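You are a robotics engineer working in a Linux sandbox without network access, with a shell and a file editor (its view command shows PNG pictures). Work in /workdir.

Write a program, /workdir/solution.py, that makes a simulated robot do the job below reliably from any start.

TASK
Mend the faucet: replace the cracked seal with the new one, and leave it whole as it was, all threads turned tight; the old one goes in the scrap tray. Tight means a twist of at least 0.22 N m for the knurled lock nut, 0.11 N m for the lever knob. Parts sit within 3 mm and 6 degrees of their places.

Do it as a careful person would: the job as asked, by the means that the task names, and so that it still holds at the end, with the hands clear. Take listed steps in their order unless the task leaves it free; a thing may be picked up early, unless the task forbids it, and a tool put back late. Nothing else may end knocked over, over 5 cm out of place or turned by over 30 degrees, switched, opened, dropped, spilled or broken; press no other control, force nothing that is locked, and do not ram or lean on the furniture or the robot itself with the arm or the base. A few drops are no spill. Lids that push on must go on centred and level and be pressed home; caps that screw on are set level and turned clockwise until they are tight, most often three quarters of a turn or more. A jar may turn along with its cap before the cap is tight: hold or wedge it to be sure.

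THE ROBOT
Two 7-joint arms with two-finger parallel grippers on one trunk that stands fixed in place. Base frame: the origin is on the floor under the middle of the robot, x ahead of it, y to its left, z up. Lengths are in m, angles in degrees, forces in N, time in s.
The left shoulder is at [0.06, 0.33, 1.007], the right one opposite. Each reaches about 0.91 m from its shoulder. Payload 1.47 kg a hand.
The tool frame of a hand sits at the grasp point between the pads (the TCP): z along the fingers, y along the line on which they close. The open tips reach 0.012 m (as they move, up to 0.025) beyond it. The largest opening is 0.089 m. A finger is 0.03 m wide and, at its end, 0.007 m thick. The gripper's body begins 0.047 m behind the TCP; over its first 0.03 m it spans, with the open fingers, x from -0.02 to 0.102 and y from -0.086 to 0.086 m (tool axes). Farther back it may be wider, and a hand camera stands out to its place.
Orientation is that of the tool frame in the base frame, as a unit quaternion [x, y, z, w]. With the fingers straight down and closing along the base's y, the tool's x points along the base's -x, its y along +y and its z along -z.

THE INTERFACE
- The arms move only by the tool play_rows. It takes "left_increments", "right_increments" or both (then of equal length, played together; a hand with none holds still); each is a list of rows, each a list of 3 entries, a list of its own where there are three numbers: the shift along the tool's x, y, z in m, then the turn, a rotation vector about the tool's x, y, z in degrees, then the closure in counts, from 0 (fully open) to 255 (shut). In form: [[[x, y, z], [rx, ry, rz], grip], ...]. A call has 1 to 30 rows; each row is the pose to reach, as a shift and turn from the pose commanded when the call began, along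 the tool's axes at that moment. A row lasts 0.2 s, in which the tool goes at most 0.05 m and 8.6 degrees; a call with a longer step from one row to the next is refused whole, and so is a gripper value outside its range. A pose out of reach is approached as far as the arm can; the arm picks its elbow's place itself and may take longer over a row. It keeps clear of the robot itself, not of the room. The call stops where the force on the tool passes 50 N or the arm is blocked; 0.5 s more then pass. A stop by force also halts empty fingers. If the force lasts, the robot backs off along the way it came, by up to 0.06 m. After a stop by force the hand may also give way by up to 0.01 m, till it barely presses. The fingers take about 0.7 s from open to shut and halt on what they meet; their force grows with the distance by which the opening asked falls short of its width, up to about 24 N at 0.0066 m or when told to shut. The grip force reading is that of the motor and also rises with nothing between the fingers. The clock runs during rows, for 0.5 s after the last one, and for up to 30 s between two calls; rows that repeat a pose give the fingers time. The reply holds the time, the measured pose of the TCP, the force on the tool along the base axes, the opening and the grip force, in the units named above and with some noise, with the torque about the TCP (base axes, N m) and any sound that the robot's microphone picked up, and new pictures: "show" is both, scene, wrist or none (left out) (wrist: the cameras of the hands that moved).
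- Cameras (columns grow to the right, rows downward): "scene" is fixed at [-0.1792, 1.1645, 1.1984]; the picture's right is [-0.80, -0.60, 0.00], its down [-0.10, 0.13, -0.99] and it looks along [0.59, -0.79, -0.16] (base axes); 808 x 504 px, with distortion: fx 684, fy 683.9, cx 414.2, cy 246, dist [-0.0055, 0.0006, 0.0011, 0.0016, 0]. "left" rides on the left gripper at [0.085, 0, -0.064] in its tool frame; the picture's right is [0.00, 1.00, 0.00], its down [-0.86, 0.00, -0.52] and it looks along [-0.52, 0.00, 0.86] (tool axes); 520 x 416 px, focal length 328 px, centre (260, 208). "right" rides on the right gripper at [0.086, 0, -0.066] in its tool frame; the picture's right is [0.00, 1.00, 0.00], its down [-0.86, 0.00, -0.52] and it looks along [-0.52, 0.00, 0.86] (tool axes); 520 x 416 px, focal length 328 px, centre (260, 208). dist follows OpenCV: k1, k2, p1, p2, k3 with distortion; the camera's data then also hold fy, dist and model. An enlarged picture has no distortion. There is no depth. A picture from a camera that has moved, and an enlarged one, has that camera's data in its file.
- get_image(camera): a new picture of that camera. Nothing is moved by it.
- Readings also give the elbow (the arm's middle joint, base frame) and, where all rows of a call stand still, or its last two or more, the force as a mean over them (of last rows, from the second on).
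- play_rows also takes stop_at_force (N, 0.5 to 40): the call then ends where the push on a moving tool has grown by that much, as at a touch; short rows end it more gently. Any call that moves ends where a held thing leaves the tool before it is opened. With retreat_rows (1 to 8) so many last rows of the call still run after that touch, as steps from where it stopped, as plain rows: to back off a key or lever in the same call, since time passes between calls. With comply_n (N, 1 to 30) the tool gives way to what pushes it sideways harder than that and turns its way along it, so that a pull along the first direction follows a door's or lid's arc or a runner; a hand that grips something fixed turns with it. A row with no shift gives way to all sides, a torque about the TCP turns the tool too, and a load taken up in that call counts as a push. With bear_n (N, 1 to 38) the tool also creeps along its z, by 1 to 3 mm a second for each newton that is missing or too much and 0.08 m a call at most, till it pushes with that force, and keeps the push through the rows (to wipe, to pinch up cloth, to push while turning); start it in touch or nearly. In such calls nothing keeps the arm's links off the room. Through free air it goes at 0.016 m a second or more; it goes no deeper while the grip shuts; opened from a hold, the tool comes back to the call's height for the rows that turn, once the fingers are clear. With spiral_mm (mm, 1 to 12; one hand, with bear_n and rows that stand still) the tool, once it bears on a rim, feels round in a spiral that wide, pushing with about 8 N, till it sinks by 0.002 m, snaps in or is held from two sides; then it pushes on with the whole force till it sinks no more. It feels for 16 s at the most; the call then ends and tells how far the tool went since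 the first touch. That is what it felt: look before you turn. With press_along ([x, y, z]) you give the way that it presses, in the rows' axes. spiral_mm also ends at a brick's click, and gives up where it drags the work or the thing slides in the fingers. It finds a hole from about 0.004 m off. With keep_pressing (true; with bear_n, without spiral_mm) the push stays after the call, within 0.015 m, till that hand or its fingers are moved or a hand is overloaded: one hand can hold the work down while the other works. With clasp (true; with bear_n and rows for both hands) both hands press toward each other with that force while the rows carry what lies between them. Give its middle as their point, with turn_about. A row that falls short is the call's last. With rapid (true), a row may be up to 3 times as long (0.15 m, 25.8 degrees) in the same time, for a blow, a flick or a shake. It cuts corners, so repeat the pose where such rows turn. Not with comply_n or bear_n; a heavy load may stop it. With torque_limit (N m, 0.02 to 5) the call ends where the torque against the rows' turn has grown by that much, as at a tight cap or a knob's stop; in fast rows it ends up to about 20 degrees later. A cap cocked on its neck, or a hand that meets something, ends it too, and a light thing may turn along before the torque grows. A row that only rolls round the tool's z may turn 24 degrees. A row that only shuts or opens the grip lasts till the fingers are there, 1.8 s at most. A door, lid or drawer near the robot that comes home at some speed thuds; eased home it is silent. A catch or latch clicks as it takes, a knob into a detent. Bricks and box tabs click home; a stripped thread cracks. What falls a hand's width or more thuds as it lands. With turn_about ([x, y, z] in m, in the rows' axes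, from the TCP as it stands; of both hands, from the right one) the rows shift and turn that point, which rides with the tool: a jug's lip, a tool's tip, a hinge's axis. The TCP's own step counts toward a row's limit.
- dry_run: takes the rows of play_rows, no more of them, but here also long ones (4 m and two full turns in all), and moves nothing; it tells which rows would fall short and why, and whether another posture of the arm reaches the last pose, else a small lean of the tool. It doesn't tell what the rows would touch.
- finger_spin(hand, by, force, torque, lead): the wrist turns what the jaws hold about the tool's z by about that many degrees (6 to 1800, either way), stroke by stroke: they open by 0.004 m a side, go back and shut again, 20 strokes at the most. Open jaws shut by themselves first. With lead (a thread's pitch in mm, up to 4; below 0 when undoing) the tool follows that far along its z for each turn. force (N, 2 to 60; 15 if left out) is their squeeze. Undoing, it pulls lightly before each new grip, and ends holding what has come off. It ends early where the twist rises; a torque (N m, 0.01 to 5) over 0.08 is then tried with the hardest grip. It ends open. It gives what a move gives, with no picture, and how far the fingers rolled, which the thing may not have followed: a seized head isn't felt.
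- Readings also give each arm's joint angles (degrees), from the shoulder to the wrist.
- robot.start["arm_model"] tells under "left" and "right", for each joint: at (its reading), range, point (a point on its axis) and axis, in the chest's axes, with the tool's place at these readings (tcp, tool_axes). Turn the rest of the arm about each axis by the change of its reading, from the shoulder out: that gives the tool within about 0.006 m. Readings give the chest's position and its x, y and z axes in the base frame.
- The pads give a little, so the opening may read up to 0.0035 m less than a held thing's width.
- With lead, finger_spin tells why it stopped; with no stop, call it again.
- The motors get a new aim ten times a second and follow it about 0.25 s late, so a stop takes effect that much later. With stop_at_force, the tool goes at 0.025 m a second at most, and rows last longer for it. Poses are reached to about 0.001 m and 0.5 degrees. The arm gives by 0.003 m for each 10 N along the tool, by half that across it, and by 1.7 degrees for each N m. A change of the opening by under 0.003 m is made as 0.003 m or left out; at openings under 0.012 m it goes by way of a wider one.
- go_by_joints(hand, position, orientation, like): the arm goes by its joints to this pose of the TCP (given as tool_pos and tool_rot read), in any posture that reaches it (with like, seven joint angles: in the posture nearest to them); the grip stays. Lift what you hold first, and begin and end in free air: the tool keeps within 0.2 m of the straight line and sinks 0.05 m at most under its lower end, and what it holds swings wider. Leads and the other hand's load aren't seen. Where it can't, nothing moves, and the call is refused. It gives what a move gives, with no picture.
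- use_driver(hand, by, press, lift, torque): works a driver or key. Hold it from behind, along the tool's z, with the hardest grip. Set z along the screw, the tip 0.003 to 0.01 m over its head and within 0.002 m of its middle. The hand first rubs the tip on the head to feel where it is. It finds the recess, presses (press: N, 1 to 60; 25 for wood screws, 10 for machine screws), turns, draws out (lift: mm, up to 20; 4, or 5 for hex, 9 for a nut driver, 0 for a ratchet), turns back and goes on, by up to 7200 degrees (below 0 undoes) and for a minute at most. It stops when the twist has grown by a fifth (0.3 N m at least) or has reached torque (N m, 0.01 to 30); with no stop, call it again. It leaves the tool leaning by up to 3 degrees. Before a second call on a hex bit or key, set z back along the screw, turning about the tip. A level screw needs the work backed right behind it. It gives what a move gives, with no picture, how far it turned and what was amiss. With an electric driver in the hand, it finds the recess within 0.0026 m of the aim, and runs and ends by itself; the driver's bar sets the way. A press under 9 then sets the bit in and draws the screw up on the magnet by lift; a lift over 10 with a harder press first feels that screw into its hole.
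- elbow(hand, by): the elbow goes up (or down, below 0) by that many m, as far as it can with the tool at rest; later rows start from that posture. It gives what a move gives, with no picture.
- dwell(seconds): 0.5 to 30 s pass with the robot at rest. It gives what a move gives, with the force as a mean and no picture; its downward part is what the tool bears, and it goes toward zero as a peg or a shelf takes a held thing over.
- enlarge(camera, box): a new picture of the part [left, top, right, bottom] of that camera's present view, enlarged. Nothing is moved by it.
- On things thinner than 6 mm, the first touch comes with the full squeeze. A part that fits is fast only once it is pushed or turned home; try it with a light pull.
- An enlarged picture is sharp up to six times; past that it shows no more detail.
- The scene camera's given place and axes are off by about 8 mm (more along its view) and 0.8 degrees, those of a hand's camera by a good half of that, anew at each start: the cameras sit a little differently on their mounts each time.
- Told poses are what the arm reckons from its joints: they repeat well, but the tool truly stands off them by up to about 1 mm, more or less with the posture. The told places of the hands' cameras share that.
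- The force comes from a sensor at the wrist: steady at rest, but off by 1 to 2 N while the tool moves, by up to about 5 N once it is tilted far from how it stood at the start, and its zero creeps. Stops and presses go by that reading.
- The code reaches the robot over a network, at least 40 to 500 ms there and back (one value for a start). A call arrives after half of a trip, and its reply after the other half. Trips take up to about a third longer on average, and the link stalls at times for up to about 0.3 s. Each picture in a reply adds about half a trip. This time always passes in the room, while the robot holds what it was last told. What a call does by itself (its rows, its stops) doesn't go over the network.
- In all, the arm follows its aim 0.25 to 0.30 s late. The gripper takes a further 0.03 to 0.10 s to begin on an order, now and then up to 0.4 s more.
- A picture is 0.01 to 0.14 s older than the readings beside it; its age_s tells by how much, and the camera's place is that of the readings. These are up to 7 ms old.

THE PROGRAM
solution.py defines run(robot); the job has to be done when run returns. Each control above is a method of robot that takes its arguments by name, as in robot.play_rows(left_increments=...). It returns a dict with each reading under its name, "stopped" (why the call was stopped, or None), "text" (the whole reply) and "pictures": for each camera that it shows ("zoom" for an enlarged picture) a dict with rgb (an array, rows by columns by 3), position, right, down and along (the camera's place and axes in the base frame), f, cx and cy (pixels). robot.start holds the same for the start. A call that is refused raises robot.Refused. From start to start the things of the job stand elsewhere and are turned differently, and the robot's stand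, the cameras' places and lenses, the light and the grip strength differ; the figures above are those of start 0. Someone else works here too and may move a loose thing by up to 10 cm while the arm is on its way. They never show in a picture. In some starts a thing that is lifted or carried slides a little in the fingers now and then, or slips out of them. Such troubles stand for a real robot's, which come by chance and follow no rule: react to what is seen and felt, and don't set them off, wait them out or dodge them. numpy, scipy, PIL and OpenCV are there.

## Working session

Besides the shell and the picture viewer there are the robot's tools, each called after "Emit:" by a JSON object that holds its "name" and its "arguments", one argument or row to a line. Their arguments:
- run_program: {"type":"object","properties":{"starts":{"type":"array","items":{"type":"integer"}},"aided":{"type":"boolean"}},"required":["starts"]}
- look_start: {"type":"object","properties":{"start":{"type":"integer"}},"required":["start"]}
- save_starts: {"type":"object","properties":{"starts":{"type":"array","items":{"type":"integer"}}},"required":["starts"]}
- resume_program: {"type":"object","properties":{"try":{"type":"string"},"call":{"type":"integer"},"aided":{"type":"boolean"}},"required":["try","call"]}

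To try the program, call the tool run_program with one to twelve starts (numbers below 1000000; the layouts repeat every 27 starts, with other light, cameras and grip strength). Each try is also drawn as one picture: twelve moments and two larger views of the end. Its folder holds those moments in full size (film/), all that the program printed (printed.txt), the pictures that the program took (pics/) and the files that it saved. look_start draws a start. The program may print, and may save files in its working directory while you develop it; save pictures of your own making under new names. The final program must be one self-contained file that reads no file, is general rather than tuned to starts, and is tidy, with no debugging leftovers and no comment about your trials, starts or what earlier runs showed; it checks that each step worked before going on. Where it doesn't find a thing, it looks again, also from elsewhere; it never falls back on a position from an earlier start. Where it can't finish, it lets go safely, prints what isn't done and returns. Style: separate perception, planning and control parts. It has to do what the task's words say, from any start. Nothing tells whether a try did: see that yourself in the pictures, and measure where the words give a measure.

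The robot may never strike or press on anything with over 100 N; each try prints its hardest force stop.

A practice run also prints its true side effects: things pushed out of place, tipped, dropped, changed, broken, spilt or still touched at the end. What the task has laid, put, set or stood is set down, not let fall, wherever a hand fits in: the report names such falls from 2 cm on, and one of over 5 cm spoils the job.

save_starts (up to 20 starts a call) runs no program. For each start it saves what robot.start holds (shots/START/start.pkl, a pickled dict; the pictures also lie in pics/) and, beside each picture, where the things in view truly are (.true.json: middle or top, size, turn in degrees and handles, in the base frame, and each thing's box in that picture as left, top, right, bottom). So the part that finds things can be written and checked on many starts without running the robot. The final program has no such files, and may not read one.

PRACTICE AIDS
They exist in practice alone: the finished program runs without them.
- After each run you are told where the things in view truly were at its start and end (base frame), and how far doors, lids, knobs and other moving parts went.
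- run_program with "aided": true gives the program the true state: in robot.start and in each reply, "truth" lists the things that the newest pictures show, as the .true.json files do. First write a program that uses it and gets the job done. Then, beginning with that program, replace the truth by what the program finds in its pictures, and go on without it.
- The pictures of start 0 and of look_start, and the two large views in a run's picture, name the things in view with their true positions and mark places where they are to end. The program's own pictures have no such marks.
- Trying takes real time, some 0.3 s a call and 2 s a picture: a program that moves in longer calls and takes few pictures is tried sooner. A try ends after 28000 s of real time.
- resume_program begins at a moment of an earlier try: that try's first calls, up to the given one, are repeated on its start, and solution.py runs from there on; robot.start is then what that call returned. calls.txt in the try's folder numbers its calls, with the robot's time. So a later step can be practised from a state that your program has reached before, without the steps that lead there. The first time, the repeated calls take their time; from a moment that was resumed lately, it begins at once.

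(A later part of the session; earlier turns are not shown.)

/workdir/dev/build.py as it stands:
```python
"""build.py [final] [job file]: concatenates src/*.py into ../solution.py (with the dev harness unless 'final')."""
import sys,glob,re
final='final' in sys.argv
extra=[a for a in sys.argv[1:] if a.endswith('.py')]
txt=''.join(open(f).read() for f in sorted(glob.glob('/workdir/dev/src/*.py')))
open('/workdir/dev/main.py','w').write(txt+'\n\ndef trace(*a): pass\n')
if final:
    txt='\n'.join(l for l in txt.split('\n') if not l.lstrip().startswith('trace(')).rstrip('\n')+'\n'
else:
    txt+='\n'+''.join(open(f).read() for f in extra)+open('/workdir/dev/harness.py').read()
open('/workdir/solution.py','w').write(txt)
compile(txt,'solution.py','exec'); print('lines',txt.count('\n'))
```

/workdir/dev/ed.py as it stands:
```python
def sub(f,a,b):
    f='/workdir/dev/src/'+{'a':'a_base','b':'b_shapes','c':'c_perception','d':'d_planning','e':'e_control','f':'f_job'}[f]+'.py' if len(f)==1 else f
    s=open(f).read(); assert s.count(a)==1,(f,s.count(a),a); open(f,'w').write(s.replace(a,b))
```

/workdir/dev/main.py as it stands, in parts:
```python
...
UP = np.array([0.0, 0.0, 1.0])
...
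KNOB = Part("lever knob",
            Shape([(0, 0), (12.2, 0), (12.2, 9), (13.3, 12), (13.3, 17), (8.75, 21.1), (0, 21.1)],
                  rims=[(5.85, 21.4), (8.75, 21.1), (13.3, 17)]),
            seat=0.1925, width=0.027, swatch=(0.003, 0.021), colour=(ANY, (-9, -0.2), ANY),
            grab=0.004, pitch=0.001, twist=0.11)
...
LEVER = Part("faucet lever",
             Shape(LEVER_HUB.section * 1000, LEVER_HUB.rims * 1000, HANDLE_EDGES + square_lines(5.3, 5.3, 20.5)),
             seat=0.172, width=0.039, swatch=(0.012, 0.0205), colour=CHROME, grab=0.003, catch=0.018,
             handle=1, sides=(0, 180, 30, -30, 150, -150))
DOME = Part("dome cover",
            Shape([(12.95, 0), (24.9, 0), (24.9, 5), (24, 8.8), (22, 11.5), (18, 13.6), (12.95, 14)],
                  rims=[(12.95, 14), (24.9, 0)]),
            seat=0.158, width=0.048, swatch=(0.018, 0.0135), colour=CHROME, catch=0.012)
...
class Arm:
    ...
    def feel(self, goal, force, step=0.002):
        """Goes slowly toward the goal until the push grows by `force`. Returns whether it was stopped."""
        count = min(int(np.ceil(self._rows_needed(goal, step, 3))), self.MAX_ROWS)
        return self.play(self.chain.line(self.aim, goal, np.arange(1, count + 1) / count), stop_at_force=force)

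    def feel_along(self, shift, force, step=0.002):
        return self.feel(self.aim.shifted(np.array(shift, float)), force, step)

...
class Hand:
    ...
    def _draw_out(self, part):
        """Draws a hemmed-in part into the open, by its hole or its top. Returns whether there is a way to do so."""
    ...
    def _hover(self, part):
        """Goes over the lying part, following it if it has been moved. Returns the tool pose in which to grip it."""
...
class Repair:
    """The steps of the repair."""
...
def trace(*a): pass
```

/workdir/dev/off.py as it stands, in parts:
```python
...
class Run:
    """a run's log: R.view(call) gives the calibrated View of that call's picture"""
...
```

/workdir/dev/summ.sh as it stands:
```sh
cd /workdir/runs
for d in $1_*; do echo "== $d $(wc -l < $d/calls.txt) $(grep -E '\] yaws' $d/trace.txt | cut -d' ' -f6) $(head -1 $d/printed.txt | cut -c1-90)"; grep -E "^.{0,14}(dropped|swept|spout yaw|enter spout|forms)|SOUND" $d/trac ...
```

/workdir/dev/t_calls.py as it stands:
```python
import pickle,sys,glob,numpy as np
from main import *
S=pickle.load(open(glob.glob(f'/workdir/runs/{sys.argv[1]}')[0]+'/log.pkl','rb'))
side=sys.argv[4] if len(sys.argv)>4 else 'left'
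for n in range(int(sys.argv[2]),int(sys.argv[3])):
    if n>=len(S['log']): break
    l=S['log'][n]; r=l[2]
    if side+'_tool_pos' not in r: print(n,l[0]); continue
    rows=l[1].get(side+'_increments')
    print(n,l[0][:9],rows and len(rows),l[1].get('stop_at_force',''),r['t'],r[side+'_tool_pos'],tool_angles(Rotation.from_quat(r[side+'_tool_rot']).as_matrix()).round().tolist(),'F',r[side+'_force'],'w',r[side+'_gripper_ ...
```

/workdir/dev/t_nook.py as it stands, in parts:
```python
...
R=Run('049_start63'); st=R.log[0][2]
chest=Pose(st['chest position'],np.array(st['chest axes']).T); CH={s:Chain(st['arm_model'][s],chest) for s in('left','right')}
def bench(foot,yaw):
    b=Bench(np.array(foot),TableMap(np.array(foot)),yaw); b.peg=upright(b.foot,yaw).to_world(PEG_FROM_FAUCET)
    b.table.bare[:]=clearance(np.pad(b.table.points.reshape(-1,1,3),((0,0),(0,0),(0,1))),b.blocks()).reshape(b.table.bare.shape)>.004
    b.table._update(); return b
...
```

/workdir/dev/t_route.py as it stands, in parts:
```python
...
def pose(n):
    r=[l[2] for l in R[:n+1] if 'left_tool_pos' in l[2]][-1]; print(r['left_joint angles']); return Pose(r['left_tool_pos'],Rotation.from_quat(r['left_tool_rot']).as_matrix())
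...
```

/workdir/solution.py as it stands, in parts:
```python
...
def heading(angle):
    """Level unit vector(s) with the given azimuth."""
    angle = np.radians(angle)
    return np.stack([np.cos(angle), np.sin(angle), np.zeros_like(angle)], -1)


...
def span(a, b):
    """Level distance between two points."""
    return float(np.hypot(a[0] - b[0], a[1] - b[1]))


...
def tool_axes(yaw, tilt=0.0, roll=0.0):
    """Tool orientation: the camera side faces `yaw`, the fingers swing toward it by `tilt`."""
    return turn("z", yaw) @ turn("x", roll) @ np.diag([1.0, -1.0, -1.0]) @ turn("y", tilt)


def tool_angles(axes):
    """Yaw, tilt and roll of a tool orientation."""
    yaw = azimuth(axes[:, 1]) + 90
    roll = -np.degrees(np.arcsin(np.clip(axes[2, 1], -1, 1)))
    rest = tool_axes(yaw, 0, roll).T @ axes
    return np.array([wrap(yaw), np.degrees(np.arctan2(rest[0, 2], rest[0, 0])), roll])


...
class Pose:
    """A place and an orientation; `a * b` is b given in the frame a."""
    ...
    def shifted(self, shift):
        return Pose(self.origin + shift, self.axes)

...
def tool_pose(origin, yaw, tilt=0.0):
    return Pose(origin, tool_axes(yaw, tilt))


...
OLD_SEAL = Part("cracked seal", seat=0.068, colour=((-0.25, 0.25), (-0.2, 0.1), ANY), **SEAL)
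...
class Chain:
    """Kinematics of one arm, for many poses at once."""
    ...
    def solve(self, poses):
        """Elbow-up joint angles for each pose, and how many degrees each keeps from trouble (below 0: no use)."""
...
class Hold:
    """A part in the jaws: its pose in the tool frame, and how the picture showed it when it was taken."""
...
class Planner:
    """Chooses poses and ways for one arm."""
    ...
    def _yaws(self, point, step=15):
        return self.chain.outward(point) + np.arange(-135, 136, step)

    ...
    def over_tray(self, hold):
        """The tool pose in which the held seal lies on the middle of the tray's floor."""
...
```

```bash
cd /workdir/runs; for d in 055_*; do echo "== $d"; grep -E "####|\] poke|\] drawn" -A0 $d/trace.txt | grep -v "^--" | sed 's/  */ /g' | cut -c1-150; done; echo; grep -A4 "\] drawn" 055_start45/trace.txt | grep -E "drawn|lying" | sed 's/  */ /g' | cut -c1-120; bash ../dev/summ.sh 055
```

```text
== 055_start24
[415 738s] poke [0.1921 0.2522 0.1808] [-135.8653 -7. -0. ] [-0.0247 -0.0247 0. ] [0.2 0.4 0. ]
[416 741s] drawn [-24.7079 -24.8478 0.4808] [ 0.5 0.9 -0.1]
== 055_start42
[372 787s] #### forced drag cracked seal
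[390 828s] poke [ 0.0222 -0.4157 -0.5034] [21.6697 0. -0. ] [-0. -0.06 0. ] [-1.1 -0.3 0. ]
[391 833s] drawn [ -0.0778 -60.1157 -0.3034] [-0.8 -0.2 0. ]
[433 912s] #### forced drag new seal
[440 928s] poke [0.1893 0.0875 0.3966] [-42.4029 0. -0. ] [ 0.058 -0.0155 0. ] [ 0. -0.2 0.1]
[441 933s] drawn [ 58.0893 -15.3125 -0.1034] [-0.2 -0.4 0. ]
[536 1120s] #### forced drag glide ring
[545 1140s] poke [-0.4141 -0.2053 -0.1034] [-40.4053 0. -0. ] [ 0.0155 -0.058 0. ] [ 0.1 -0.2 -0.2]
[546 1145s] drawn [ 14.7859 -58.6053 0.5966] [0. 0.2 0.2]
[581 1207s] #### forced drag knurled lock nut
[588 1224s] poke [-0.0804 -0.263 -0.0034] [ 5.0439 0. -0. ] [-0.06 0. 0. ] [ 0.4 -0.2 0.3]
[589 1229s] drawn [-60.5804 0.237 0.3966] [ 0.6 -0.1 -0.1]
[651 1455s] #### forced drag dome cover
[660 1474s] poke [ 0.066 0.4962 10.5966] [ 3.976 0. -0. ] [0.0424 0.0424 0. ] stopped in row 11 (l [ 0.2 -0.2 0.6]
[661 1479s] drawn [42.566 42.3962 10.8966] [-0.1 -0.3 0.3]
[727 1588s] #### forced drag faucet lever
[736 1607s] poke [ 0.2885 -0.0211 17.2966] [-48.2476 0. -0. ] [-0.058 -0.0155 0. ] stopped in row 11 (l [ 0.2 -0.2 0.2]
[737 1612s] drawn [-57.6115 -16.3211 17.6966] [ 0.5 -0.3 -0.1]
[839 1804s] #### forced drag lever knob
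[847 1820s] poke [ 0.5814 -0.1435 17.6966] [-35.4578 0. -0. ] [-0.0424 -0.0424 0. ] stopped in row 11 (l [ 0. -0.2 0.1]
[848 1825s] drawn [-42.4186 -42.2435 17.7966] [ 0. -0.1 0.1]
== 055_start43
[393 739s] #### forced drag new seal
[402 757s] poke [0.1957 0.0558 0.2008] [-41.6866 0. -0. ] [-0. -0.035 0. ] [-0.3 -0.5 -0.2]
[403 760s] drawn [ 0.0957 -35.4442 0.1008] [-0.2 -0.2 -0.2]
[486 905s] #### forced drag glide ring
[495 922s] poke [-0.0482 -0.3929 0.1008] [-35.0862 0. -0. ] [ 0.0091 -0.0338 0. ] [-0.4 -0.3 -0.2]
[496 925s] drawn [ 8.9518 -34.1929 0.1008] [-0.6 -0.4 -0.2]
[543 998s] #### forced drag knurled lock nut
[552 1015s] poke [-0.0719 -0.3732 -0.4186] [ 8.5833 -7. -0. ] [-0.06 0. 0. ] [-0.8 -0.2 -0.1]
[553 1020s] drawn [-60.2719 0.1268 0.0814] [-0.2 -0.3 -0.2]
[634 1249s] #### forced drag dome cover
[642 1265s] poke [ 0.0999 0.367 10.3008] [12.6019 0. -0. ] [0.03 0.052 0. ] stopped in row 10 (l [-0.2 -0.3 0. ]
[643 1270s] drawn [29.9999 51.967 10.6008] [-0.4 -0.3 -0.1]
[684 1332s] #### forced drag faucet lever
[693 1348s] poke [ 0.4692 -0.6085 17.2008] [-34.029 0. -0. ] [-0.058 -0.0155 0. ] stopped in row 11 (l [-0.7 -0.3 0.1]
[694 1353s] drawn [-58.0308 -16.2085 17.0008] [-0.4 -0.2 -0.5]
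[740 1425s] #### forced drag lever knob
[749 1441s] poke [ 0.5189 -0.1303 17.8008] [-28.2198 0. -0. ] [-0.0424 -0.0424 0. ] stopped in row 10 (l [-0.4 -0.7 -0.5]
[750 1446s] drawn [-42.5811 -42.4303 17.6008] [-0.4 -0.4 -0.5]
== 055_start45
[416 744s] #### forced drag new seal
[424 758s] poke [ 0.0611 -0.0811 -0.0244] [32.9068 35. -0. ] [-0.0424 -0.0424 0. ] [0. 1.7 0.8]
[425 762s] drawn [-42.4389 -43.2811 0.0756] [0.1 1.6 0.4]
[542 961s] #### forced drag glide ring
[550 976s] poke [-0.1991 -0.0102 0.1963] [-43.6278 0. -0. ] [-0.0424 -0.0424 0. ] [0.1 0.1 0.5]
[551 981s] drawn [-42.5991 -42.7102 0.0963] [0.2 0.1 0.5]
[604 1060s] #### forced drag knurled lock nut
[612 1075s] poke [ 0.1201 -0.0648 -0.3037] [ 2.5721 0. -0. ] [0. 0.06 0. ] [0. 0.1 0.8]
[613 1080s] drawn [ 0.5201 60.0352 0.4963] [ 0.4 -0.1 0.4]
[672 1295s] #### forced drag dome cover
[679 1308s] poke [ 0.4317 -0.706 10.5963] [-31.4893 0. -0. ] [-0.0424 0.0424 0. ] stopped in row 11 (l [-0.2 0.6 0.3]
[680 1313s] drawn [-41.7683 42.994 9.9963] [-0.1 0.6 0.5]
[726 1384s] #### forced drag faucet lever
[734 1398s] poke [ 0.0587 -0.3409 17.5963] [-35.1882 0. -0. ] [-0.06 0. 0. ] stopped in row 11 (l [0.2 0.5 0.2]
[735 1402s] drawn [-60.1413 -0.1409 17.1963] [0.1 0.6 0.1]
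[783 1475s] #### forced drag lever knob
[792 1493s] poke [ 0.1611 -0.1817 17.7963] [-26.3504 0. -0. ] [-0.06 0. 0. ] stopped in row 10 (l [0.1 0.2 0.8]
[793 1498s] drawn [-60.7389 0.2183 18.0963] [ 0.4 0.2 -0.1]
== 055_start51
[390 682s] poke [0.4463 0.1384 0.591 ] [44.065 45. -0. ] [-0.0247 -0.0247 0. ] [ 0.3 -0.2 0.6]
[391 685s] drawn [-24.4537 -24.5616 0.691 ] [1.6 1.3 3.5]
== 055_start78
[410 749s] poke [0.418 0.0055 0.2915] [44.0149 45. -0. ] [-0.0247 -0.0247 0. ] [0.2 0. 0.5]
[411 752s] drawn [-23.682 -24.0945 0.4915] [1.6 1.6 2.9]

[425 762s] drawn [-42.4389 -43.2811 0.0756] [0.1 1.6 0.4]
[431 773s] lying new seal <[ 0.6377 -0.0306 0.7407] yaw 0.0 lean 0.0> 0 [ 0.0018 -0.026 0.2241]
[551 981s] drawn [-42.5991 -42.7102 0.0963] [0.2 0.1 0.5]
[556 986s] lying glide ring <[ 0.4795 -0.1439 0.7407] yaw -43.5 lean 0.0> 0.6964 [-0.3911 -0.0969 0.4566]
[613 1080s] drawn [ 0.5201 60.0352 0.4963] [ 0.4 -0.1 0.4]
[619 1087s] lying knurled lock nut <[0.6787 0.4172 0.7407] yaw 2.5 lean 0.0> 0.6053 [ 0.6474 0.4766 -0.3286]
[680 1313s] drawn [-41.7683 42.994 9.9963] [-0.1 0.6 0.5]
[687 1322s] lying dome cover <[0.4625 0.2262 0.7407] yaw -31.6 lean 0.0> 0.07192 [-0.0294 0.0287 0.0078]
[735 1402s] drawn [-60.1413 -0.1409 17.1963] [0.1 0.6 0.1]
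[741 1409s] lying faucet lever <[0.4594 0.0058 0.7407] yaw -35.7 lean 0.0> 0 [0.0101 0.0008 0.0345]
[793 1498s] drawn [-60.7389 0.2183 18.0963] [ 0.4 0.2 -0.1]
[798 1503s] lying lever knob <[0.4595 0.1022 0.7407] yaw -26.2 lean 0.0> 0 [-0.0193 -0.0141 -0.0014]
== 055_start24 793 154.8 The faucet is mended.
e-12 e-12 yaw 154.6; yaw 155.5; yaw 153.7; f:cover f:cover 
== 055_start42 917 155 The faucet is mended.
e-3 e-12 e-12 yaw 155.9; yaw 154.3; f:cover f:cover f:lever f:lever 
  [766 1667s] dropped faucet lever <[0.458 0.0681 0.7909] yaw -78.2 lean 0.4>
f:lever f:lever THUD 
  [799 1730s] dropped faucet lever <[0.4584 0.0708 0.9082] yaw -72.3 lean 0.2>
f:lever f:lever f:knob f:knob 
== 055_start43 818 154.9 The faucet is mended.
e-12 e-13 yaw 154.4; yaw 155.9; yaw 154.4; f:cover f:cover f:lever f:lever f:knob f:knob 
== 055_start45 863 110 The faucet is mended.
e-5 e-12 f:seal f:seal e-2 e-3 e-1 e-12 yaw 109.2; yaw 110.6; yaw 109.1; f:cover f:cover f:lever f:lever f:knob f:knob 
== 055_start51 772 155 The faucet is mended.
e-11 e-12 yaw 156; yaw 154.9; 
== 055_start78 825 155 The faucet is mended.
e-2 e-12 e-0 e-1 e-1 e-13 yaw 155.1; yaw 155.8; yaw 155; 
```

View /workdir/runs/055_start51/film.png

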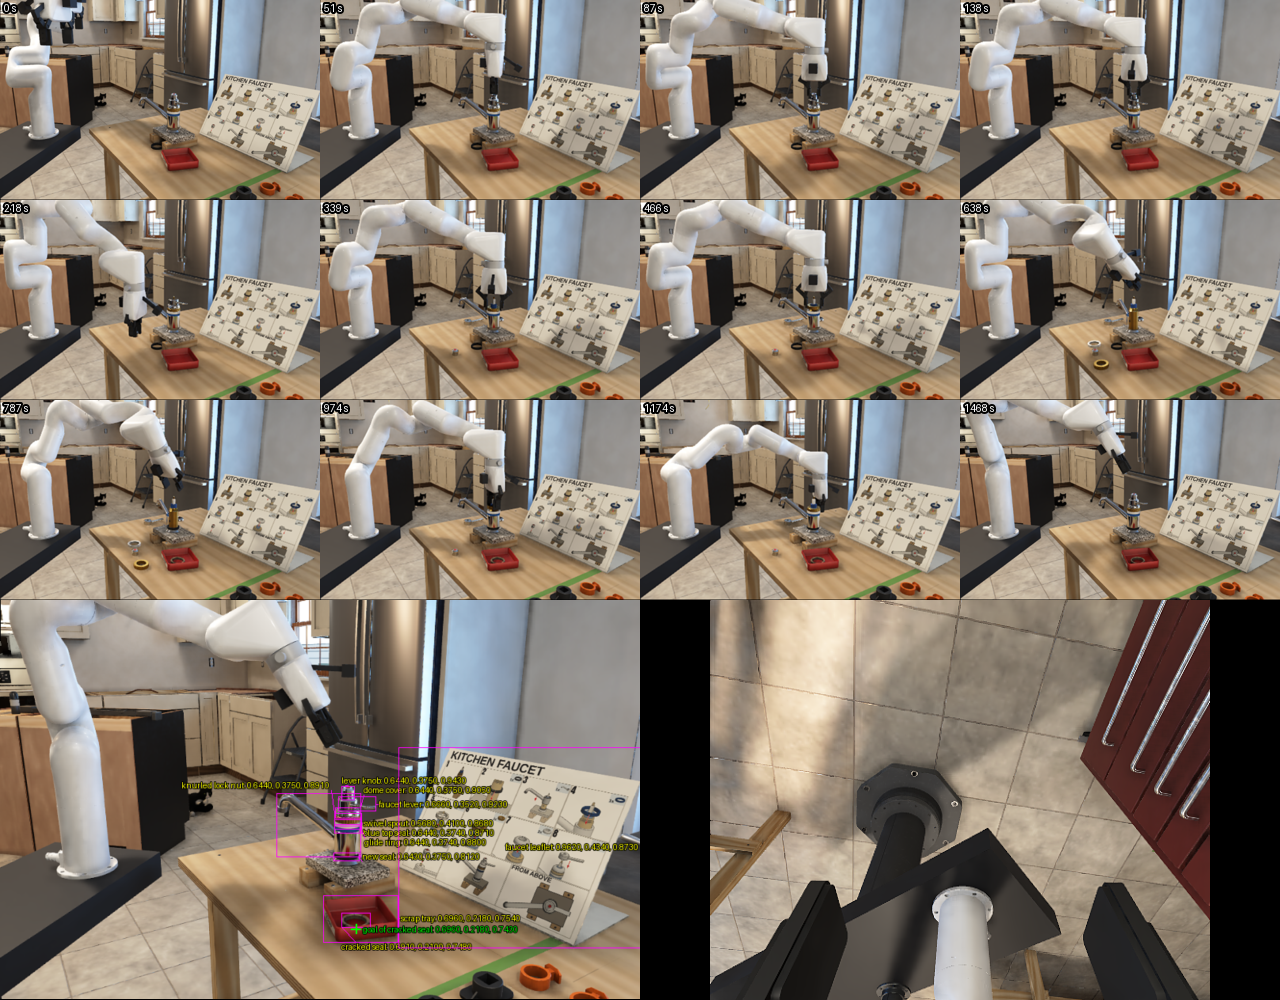

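```bash
cd /workdir/runs; for d in 055_start45 055_start51 055_start78 055_start24; do echo == $d; grep -A14 -m1 "\] poke" $d/trace.txt | grep -E "poke|drawn|seal" | sed 's/  */ /g' | cut -c1-130; done; cd ../dev; python3 t_calls.py 055_start45 420 430 | cut -c1-190
```

```text
== 055_start45
[424 758s] poke [ 0.0611 -0.0811 -0.0244] [32.9068 35. -0. ] [-0.0424 -0.0424 0. ] [0. 1.7 0.8]
[425 762s] drawn [-42.4389 -43.2811 0.0756] [0.1 1.6 0.4]
 TRUE new seal [0.604 0.009 0.744] yaw 161.0 tilt 0
[431 773s] lying new seal <[ 0.6377 -0.0306 0.7407] yaw 0.0 lean 0.0> 0 [ 0.0018 -0.026 0.2241]
[437 784s] lying new seal <[0.6052 0.0086 0.7407] yaw 0.0 lean 0.0> 0.7604 [-0.3964 -0.11 -1.0154]
[438 784s] forms new seal <[0.6052 0.0086 0.7407] yaw 0.0 lean 0.0> [0.7] <[0.6047 0.0089 0.7407] yaw 0.0 lean 0.0>
[442 793s] forms new seal <[0.6047 0.0089 0.7407] yaw 0.0 lean 0.0> [0.66] <[0.6049 0.009 0.7407] yaw 0.0 lean 0.0>
[446 798s] lying new seal <[0.6047 0.0089 0.7407] yaw 0.0 lean 0.0> 0.623 [-0.3987 -0.1079 -0.9147]
[452 808s] grip new seal 0.0391 3.3 [0.6 0.1 1.8]
 TRUE new seal [0.605 0.009 0.745] yaw 162.0 tilt 0
== 055_start51
[390 682s] poke [0.4463 0.1384 0.591 ] [44.065 45. -0. ] [-0.0247 -0.0247 0. ] [ 0.3 -0.2 0.6]
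[391 685s] drawn [-24.4537 -24.5616 0.691 ] [1.6 1.3 3.5]
 TRUE new seal [0.57 0.301 0.744] yaw 175.0 tilt 0
[401 706s] lying new seal <[0.57 0.3004 0.7401] yaw 0.0 lean 0.0> 0.6157 [-0.4506 -0.1275 -1.1968]
[408 716s] grip new seal 0.0376 2.9 [0.4 0. 0.5]
 TRUE new seal [0.571 0.3 0.745] yaw 176.0 tilt 0
[409 716s] held new seal [ 0.0025 -0.0005 0.0222] change [2.2998 0.4354 2.859 ] [-0. -1. -0.] 0.4935 world <[0.5693 0.2978 0.7433]
 TRUE new seal [0.571 0.301 0.794] yaw 176.0 tilt 0
[411 718s] held new seal [ 0.0023 -0.0004 0.0224] change [2.1522 0.4144 2.6798] [-0. -0.6 -0. ] 0.6078 world <[0.5689 0.2985 0.792
== 055_start78
[410 749s] poke [0.418 0.0055 0.2915] [44.0149 45. -0. ] [-0.0247 -0.0247 0. ] [0.2 0. 0.5]
[411 752s] drawn [-23.682 -24.0945 0.4915] [1.6 1.6 2.9]
 TRUE new seal [0.568 0.301 0.744] yaw 174.0 tilt 0
[421 772s] lying new seal <[0.5702 0.3012 0.7413] yaw 0.0 lean 0.0> 0.626 [-0.4358 -0.1343 -1.2604]
[428 783s] grip new seal 0.0389 1.9 [-0.1 0.5 1.2]
 TRUE new seal [0.569 0.3 0.745] yaw 175.0 tilt 0
[429 783s] held new seal [0.0025 0.0003 0.0234] change [ 2.1143 -0.2916 2.6958] [-0. -0.4 0. ] 0.5413 world <[0.5685 0.3001 0.7439
 TRUE new seal [0.569 0.301 0.794] yaw 175.0 tilt 0
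[431 785s] held new seal [0.0022 0.0003 0.0236] change [ 1.8745 -0.2562 2.4357] [0. 0. 0.] 0.5957 world <[0.5681 0.3003 0.7928] ya
== 055_start24
[415 738s] poke [0.1921 0.2522 0.1808] [-135.8653 -7. -0. ] [-0.0247 -0.0247 0. ] [0.2 0.4 0. ]
[416 741s] drawn [-24.7079 -24.8478 0.4808] [ 0.5 0.9 -0.1]
 TRUE new seal [0.566 0.299 0.744] yaw 172.0 tilt 0
[421 747s] lying new seal <[0.5673 0.2989 0.7416] yaw 0.0 lean 0.0> 0.6982 [-0.4212 -0.1192 -1.2099]
[427 756s] grip new seal 0.0391 2.4 [0.5 0.2 1.4]
[428 756s] held new seal [0.0019 0. 0.0243] change [ 1.4046 -0.0074 1.4253] [-0. -0.2 -0. ] 0.5271 world <[0.566 0.2982 0.7429] ya
 TRUE new seal [0.566 0.299 0.794] yaw 173.0 tilt 0
[430 758s] held new seal [ 0.0014 -0. 0.0247] change [0.9346 0.0365 1.0465] [0. 0.3 0. ] 0.554 world <[0.5662 0.298 0.7916] yaw -1
 TRUE new seal [0.644 0.375 0.962] yaw 11.0 tilt 1
[436 773s] held new seal [0.0015 0. 0.0246] change [ 1.0286 -0.0195 1.1223] [0. 0.2 0. ] 0.6079 world <[0.6451 0.3762 0.9606] yaw 
[437 778s] new seal at thread [0.6447 0.375 0.9158] 0.0509 
420 play_rows 3  750.5 [0.6734, 0.0081, 0.9957] [33.0, 35.0, 0.0] F [0.2, 1.8, 0.7] w 0.0 22.9 [52, 37, -23, 73, -22, 61, 76] 
421 play_rows 7  752.6 [0.674, 0.0088, 0.8424] [33.0, 35.0, -0.0] F [0.1, 1.4, 0.6] w 0.0 22.6 [52, 46, -23, 83, -24, 44, 87] 
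422 play_rows 3  753.8 [0.674, 0.0084, 0.8424] [33.0, 35.0, -0.0] F [0.0, 1.5, 0.6] w 0.0 22.2 [52, 46, -23, 83, -24, 44, 86] 
423 play_rows 3  755.0 [0.6735, 0.0082, 0.7933] [33.0, 35.0, -0.0] F [-0.2, 1.4, 1.0] w 0.0 22.5 [52, 51, -23, 83, -24, 39, 90] 
424 play_rows 11 3 757.8 [0.6736, 0.0083, 0.7721] [33.0, 35.0, -0.0] F [0.0, 1.7, 0.8] w 0.0 22.5 [52, 53, -24, 82, -24, 38, 91] 
425 play_rows 20 7 762.5 [0.6311, -0.0349, 0.7722] [33.0, 35.0, -0.0] F [0.1, 1.6, 0.4] w 0.0 22.8 [58, 52, -24, 84, -24, 41, 95] 
426 play_rows 4  764.0 [0.6313, -0.0342, 0.8429] [33.0, 35.0, -0.0] F [0.0, 1.5, 0.8] w 0.0 23.0 [58, 45, -24, 84, -24, 47, 91] 
427 play_rows 3  765.2 [0.6312, -0.0341, 0.842] [33.0, 35.0, -0.0] F [-0.1, 1.4, 0.8] w 0.0 23.3 [58, 45, -24, 84, -24, 47, 91] 
428 play_rows 2  766.9 [0.631, -0.0346, 0.8417] [33.0, 35.0, 0.0] F [0.0, 1.4, 1.0] w 0.0734 0.0 [58, 45, -24, 83, -24, 47, 91] 
429 play_rows 23  772.1 [0.6379, -0.0309, 0.8413] [-77.0, -0.0, -0.0] F [0.1, 0.2, 0.3] w 0.0734 0.1 [21, 52, 20, 62, -17, 68, -37] 
```

```bash
cd /workdir/dev; grep -n -E "TRUE new seal|=====" ../runs/055_start45/trace.txt | head -14 | sed 's/  */ /g' | cut -c1-90; python3 - <<'E'
from ed import sub
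sub('f', '''        arm.feel(touch, 3)
''', '''        if arm.feel(touch, 3):
            arm.feel_along(-UP * 0.0015, 8)
''')
E
cat > exp4.py <<'E'
# experiment: strip knob, lever, dome; draw each once, then hover
_steps0=Repair.steps
def _try(s,part):
    trace('#### before',part.name,s.bench.places[part]); ok=s.hand._draw_out(part); trace('#### expected',ok,s.bench.places[part]); s.hand._hover(part); trace('#### after',s.bench.places[part])
def _cut(s): return _steps0(s)[:3]+[('drag',_try,s,p) for p in (KNOB,LEVER,DOME)]
Repair.steps=_cut
E
python3 build.py exp4.py
```

```text
1: TRUE new seal [0.68 0.013 0.744] yaw 153.0 tilt 0
30:[41 71s] ===== take off the lever knob
65:[144 265s] ===== take off the faucet lever
74:[166 303s] ===== take off the dome cover
83:[187 340s] ===== take off the knurled lock nut
120:[286 524s] ===== take off the glide ring
130:[312 569s] ===== set the spout and its top seal on the peg
160:[363 651s] ===== put the cracked seal in the scrap tray
177:[405 724s] ===== fit the new seal
185: TRUE new seal [0.604 0.009 0.744] yaw 161.0 tilt 0
196: TRUE new seal [0.605 0.009 0.745] yaw 162.0 tilt 0
198: TRUE new seal [0.605 0.01 0.795] yaw 162.0 tilt 0
201: TRUE new seal [0.67 0.111 0.963] yaw -57.0 tilt 0
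210:[488 874s] ===== put back the spout and its top seal
lines 2395
```

Emit:
{"name": "run_program", "arguments": {
  "starts": [42,45,43],
  "aided": true
}}

```text
start 42: the program ran to its end; ended at 492 s after 239 calls; force stops 0; side effects: none; picture: runs/056_start42/film.png
truly, at the start (base frame, m): new seal middle [0.687, 0.191, 0.744], turned -164.0 degrees; swivel spout middle [0.568, 0.127, 0.868], turned -25.0 degrees; blue top seal middle [0.643, 0.092, 0.871], turned -45.0 degrees; glide ring middle [0.643, 0.092, 0.88], turned -45.0 degrees; dome cover middle [0.643, 0.092, 0.905], turned -45.0 degrees; faucet lever middle [0.666, 0.07, 0.923], turned -45.0 degrees; knurled lock nut middle [0.643, 0.092, 0.891], turned -45.0 degrees; lever knob middle [0.643, 0.092, 0.943], turned -45.0 degrees; cracked seal middle [0.643, 0.092, 0.812], turned -45.0 degrees; scrap tray top [0.827, -0.127, 0.743], turned -45.0 degrees
truly, at the end (base frame, m): new seal middle [0.687, 0.191, 0.744], turned -164.0 degrees; swivel spout middle [0.568, 0.127, 0.868], turned -25.0 degrees; blue top seal middle [0.643, 0.092, 0.871], turned -45.0 degrees; glide ring middle [0.643, 0.092, 0.88], turned -45.0 degrees; dome cover middle [0.71, 0.413, 0.747], turned -19.0 degrees; faucet lever middle [0.416, 0.008, 0.751], turned -78.0 degrees; knurled lock nut middle [0.643, 0.092, 0.891], turned -45.0 degrees; lever knob middle [0.568, -0.061, 0.75], turned -146.0 degrees; cracked seal middle [0.643, 0.092, 0.812], turned -45.0 degrees; scrap tray top [0.827, -0.127, 0.743], turned -45.0 degrees; faucet leaflet middle [0.918, 0.209, 0.873], turned -39.0 degrees
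The faucet is mended.
calls 239 pics 21 sim 490.8 real 434 cpu 10

start 45: the program ran to its end; ended at 410 s after 234 calls; force stops 0; side effects: none; picture: runs/056_start45/film.png
truly, at the start (base frame, m): new seal middle [0.68, 0.013, 0.744], turned 153.0 degrees; swivel spout middle [0.641, 0.188, 0.868], turned -70.0 degrees; blue top seal middle [0.67, 0.11, 0.871], turned -90.0 degrees; glide ring middle [0.67, 0.11, 0.88], turned -90.0 degrees; dome cover middle [0.67, 0.11, 0.905], turned -90.0 degrees; faucet lever middle [0.67, 0.079, 0.923], turned -90.0 degrees; knurled lock nut middle [0.67, 0.11, 0.891], turned -90.0 degrees; lever knob middle [0.67, 0.11, 0.943], turned -90.0 degrees; cracked seal middle [0.67, 0.11, 0.812], turned -90.0 degrees; scrap tray top [0.678, -0.113, 0.743], turned 18.0 degrees
truly, at the end (base frame, m): new seal middle [0.68, 0.013, 0.744], turned 153.0 degrees; swivel spout middle [0.641, 0.188, 0.868], turned -70.0 degrees; blue top seal middle [0.67, 0.11, 0.871], turned -90.0 degrees; glide ring middle [0.67, 0.11, 0.88], turned -90.0 degrees; dome cover middle [0.46, 0.242, 0.747], turned -101.0 degrees; faucet lever middle [0.488, -0.027, 0.751], turned -36.0 degrees; knurled lock nut middle [0.67, 0.11, 0.891], turned -90.0 degrees; lever knob middle [0.461, 0.087, 0.75], turned 173.0 degrees; cracked seal middle [0.67, 0.11, 0.812], turned -90.0 degrees; scrap tray top [0.678, -0.113, 0.743], turned 18.0 degrees; leg socket middle [0.51, -0.397, 0.762], turned 0.0 degrees; cabinet floor panel middle [0.605, -0.622, 0.749], turned -90.0 degrees; scrap tray middle [0.678, -0.113, 0.754], turned 18.0 degrees
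The faucet is mended.
calls 234 pics 22 sim 410.1 real 369 cpu 9

start 43: the program ran to its end; ended at 458 s after 244 calls; force stops 0; side effects: none; picture: runs/056_start43/film.png
truly, at the start (base frame, m): new seal middle [0.578, 0.068, 0.744], turned -108.0 degrees; swivel spout middle [0.568, 0.198, 0.868], turned -25.0 degrees; blue top seal middle [0.643, 0.163, 0.871], turned -45.0 degrees; glide ring middle [0.643, 0.163, 0.88], turned -45.0 degrees; dome cover middle [0.644, 0.162, 0.905], turned -45.0 degrees; faucet lever middle [0.666, 0.14, 0.923], turned -45.0 degrees; knurled lock nut middle [0.644, 0.162, 0.891], turned -45.0 degrees; lever knob middle [0.644, 0.162, 0.943], turned -45.0 degrees; cracked seal middle [0.644, 0.162, 0.812], turned -45.0 degrees; scrap tray top [0.827, -0.057, 0.743], turned -45.0 degrees
truly, at the end (base frame, m): new seal middle [0.578, 0.068, 0.744], turned -108.0 degrees; swivel spout middle [0.568, 0.198, 0.868], turned -25.0 degrees; blue top seal middle [0.643, 0.163, 0.871], turned -45.0 degrees; glide ring middle [0.643, 0.163, 0.88], turned -45.0 degrees; dome cover middle [0.524, 0.485, 0.747], turned -19.0 degrees; faucet lever middle [0.616, -0.111, 0.751], turned -33.0 degrees; knurled lock nut middle [0.644, 0.162, 0.891], turned -45.0 degrees; lever knob middle [0.494, 0.002, 0.75], turned -151.0 degrees; cracked seal middle [0.644, 0.162, 0.812], turned -45.0 degrees; scrap tray top [0.827, -0.057, 0.743], turned -45.0 degrees
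The faucet is mended.
calls 244 pics 26 sim 457.6 real 421 cpu 16
```

```bash
cd /workdir/runs; for d in 056_*; do echo == $d; grep -E "####|\] drawn" $d/trace.txt | sed 's/  */ /g; s/lean.*//' | cut -c1-110; done
```

```text
== 056_start42
[184 384s] #### before lever knob <[ 0.54 -0.0109 0.7401] yaw -35.7 
[197 413s] drawn [ 29.0078 -51.798 17.6966] [-0.9 0.5 3.7]
[200 417s] #### expected True <[ 0.569 -0.0627 0.7401] yaw -35.7 
[204 422s] #### after <[ 0.5681 -0.0607 0.7401] yaw -35.7 
[204 422s] #### before faucet lever <[0.4598 0.0692 0.7401] yaw -78.5 
[215 445s] drawn [-50.0025 -30.6954 17.3966] [ 1.4 -0.4 3.2]
[217 448s] #### expected True <[0.4098 0.0385 0.7401] yaw -78.5 
[221 454s] #### after <[0.4098 0.0388 0.7401] yaw -78.4 
[221 454s] #### before dome cover <[0.6679 0.3725 0.7401] yaw 4.0 
[232 481s] drawn [42.6416 41.6748 10.7966] [-1.1 -1. 3.3]
[235 486s] #### expected True <[0.7105 0.4142 0.7401] yaw 4.0 
[239 491s] #### after <[0.7102 0.4139 0.7401] yaw 4.0 
== 056_start43
[177 334s] #### before lever knob <[0.476 0.0913 0.7399] yaw -30.1 
[188 359s] drawn [-59.6314 0.313 -0.0997] [-0.2 -0.2 -0.1]
[191 363s] #### expected True <[0.4164 0.0916 0.7399] yaw -30.1 
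[211 400s] #### after <[0.4931 0.0024 0.7399] yaw 0.0 
[211 400s] #### before faucet lever <[ 0.6031 -0.0373 0.7399] yaw -33.1 
[219 416s] drawn [-14.726 -57.7675 17.3003] [-0.3 1.4 3.2]
[220 418s] #### expected True <[ 0.5884 -0.0951 0.7399] yaw -33.1 
[224 422s] #### after <[ 0.5891 -0.0938 0.7399] yaw -32.8 
[224 422s] #### before dome cover <[0.5392 0.4276 0.7399] yaw 11.1 
[237 449s] drawn [-14.565 57.9672 10.7003] [-0.4 -0.3 4.3]
[240 453s] #### expected True <[0.5246 0.4856 0.7399] yaw 11.1 
[244 458s] #### after <[0.5235 0.4849 0.7399] yaw 11.1 
== 056_start45
[190 339s] #### before lever knob <[0.5198 0.1023 0.7409] yaw -26.6 
[198 355s] drawn [-57.1962 -15.7167 17.2967] [1.3 0.6 3.4]
[199 357s] #### expected True <[0.4626 0.0866 0.7409] yaw -26.6 
[204 362s] #### after <[0.4617 0.0867 0.7409] yaw -26.6 
[204 362s] #### before faucet lever <[0.5195 0.0062 0.7409] yaw -35.7 
[211 376s] drawn [-56.05 -15.233 16.9967] [2. 1.2 3.9]
[214 380s] #### expected True <[ 0.4634 -0.009 0.7409] yaw -35.7 
[218 384s] #### after <[ 0.4625 -0.0088 0.7409] yaw -35.7 
[218 384s] #### before dome cover <[0.5022 0.1983 0.7409] yaw -31.5 
[227 402s] drawn [-41.1012 42.2627 10.4967] [ 1.6 -1.2 4.4]
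[230 406s] #### expected True <[0.4611 0.2406 0.7409] yaw -31.5 
[234 410s] #### after <[0.4606 0.2418 0.7409] yaw -31.5 
```

```bash
cd /workdir/dev; cp -r src src_v056; python3 - <<'E'
from ed import sub
sub('f','''Pose([0.003, 0, 0.016], tool_axes(0, 25).T)''','''Pose([-0.005, 0, 0.017], tool_axes(0, 25).T)''')
sub('d','''        """The tool pose in which the held seal lies on the middle of the tray's floor."""
''','''        """The tool pose in which the held seal lies on the middle of the tray's floor, or just short of it."""
''')
sub('d','''        options = [(tool_pose(middle, yaw, tilt) * Pose(-hold.pose.origin), abs(tilt - level) / 15)
                   for yaw in self._yaws(middle, 10) for tilt in (5, 15, 25, 33, 40, 46)]
''','''        options = [(tool_pose(middle - short * heading(yaw), yaw, tilt) * Pose(-hold.pose.origin),
                    abs(tilt - level) / 15 + 50 * short)
                   for yaw in self._yaws(middle, 10) for tilt in (5, 15, 25, 33, 40, 46) for short in (0, 0.008)]
''')
E
python3 build.py final; awk 'length>120{print FILENAME": "FNR": "length}' ../solution.py; grep -n "trace(" ../solution.py | cut -c1-80; cat > t_ot.py <<'E'
from t_nook import *
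old=Hold(OLD_SEAL, Pose([0.003, 0, 0.016], tool_axes(0, 25).T),.02); new=Hold(OLD_SEAL, Pose([-0.005, 0, 0.017], tool_axes(0, 25).T),.02)
for name in ('053_start137','053_start164','053_start191','055_start42','055_start43','055_start24','055_start45'):
    try: Q=Run(name)
    except IndexError: continue
    b=Q.bench(400); st=Q.log[0][2]; ch=Chain(st['arm_model']['left'],Pose(st['chest position'],np.array(st['chest axes']).T)); P=Planner(ch,Q.cam,b)
    g=P.over_tray(new); print(name,round(span(b.tray.origin,ch.shoulder),3),g and (tool_angles(g.axes).round(),(((g*new.pose).origin-b.tray.origin)*1000).round(1),ch.solve([g,g.shifted(UP*.13)])[1].round(1)))
E
python3 t_ot.py
```

```text
lines 2299
1040:        likeness = [sum(max(0, np.trace(p.axes.T @ other.axes) - 2) for oth
053_start164 0.859 (array([-12.,  40.,  -0.]), array([0., 0., 9.]), array([ 0.5, 11.4]))
053_start191 0.858 (array([-12.,  40.,  -0.]), array([0., 0., 9.]), array([ 2.1, 12.2]))
055_start42 0.892 None
055_start43 0.857 (array([-12.,  40.,  -0.]), array([0., 0., 9.]), array([ 3.8, 13.1]))
055_start24 0.647 (array([45., 25., -0.]), array([0., 0., 9.]), array([16.1, 28.6]))
055_start45 0.761 (array([-11.,  25.,  -0.]), array([0., 0., 9.]), array([11.7, 24.3]))
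```

```bash
cd /workdir/dev; python3 - <<'E'
from ed import sub
sub('d','abs(tilt - level) / 15 + 50 * short)','abs(tilt - level) / 15 + 15 * short)')
E
python3 build.py final; python3 t_ot.py
```

```text
lines 2299
053_start164 0.859 (array([-12.,  40.,  -0.]), array([-7.8,  1.6,  9. ]), array([ 4.2, 12.1]))
053_start191 0.858 (array([-22.,  40.,  -0.]), array([0., 0., 9.]), array([1.5, 9.5]))
055_start42 0.892 None
055_start43 0.857 (array([-12.,  40.,  -0.]), array([0., 0., 9.]), array([ 3.8, 13.1]))
055_start24 0.647 (array([45., 25., -0.]), array([0., 0., 9.]), array([16.1, 28.6]))
055_start45 0.761 (array([-11.,  25.,  -0.]), array([0., 0., 9.]), array([11.7, 24.3]))
```

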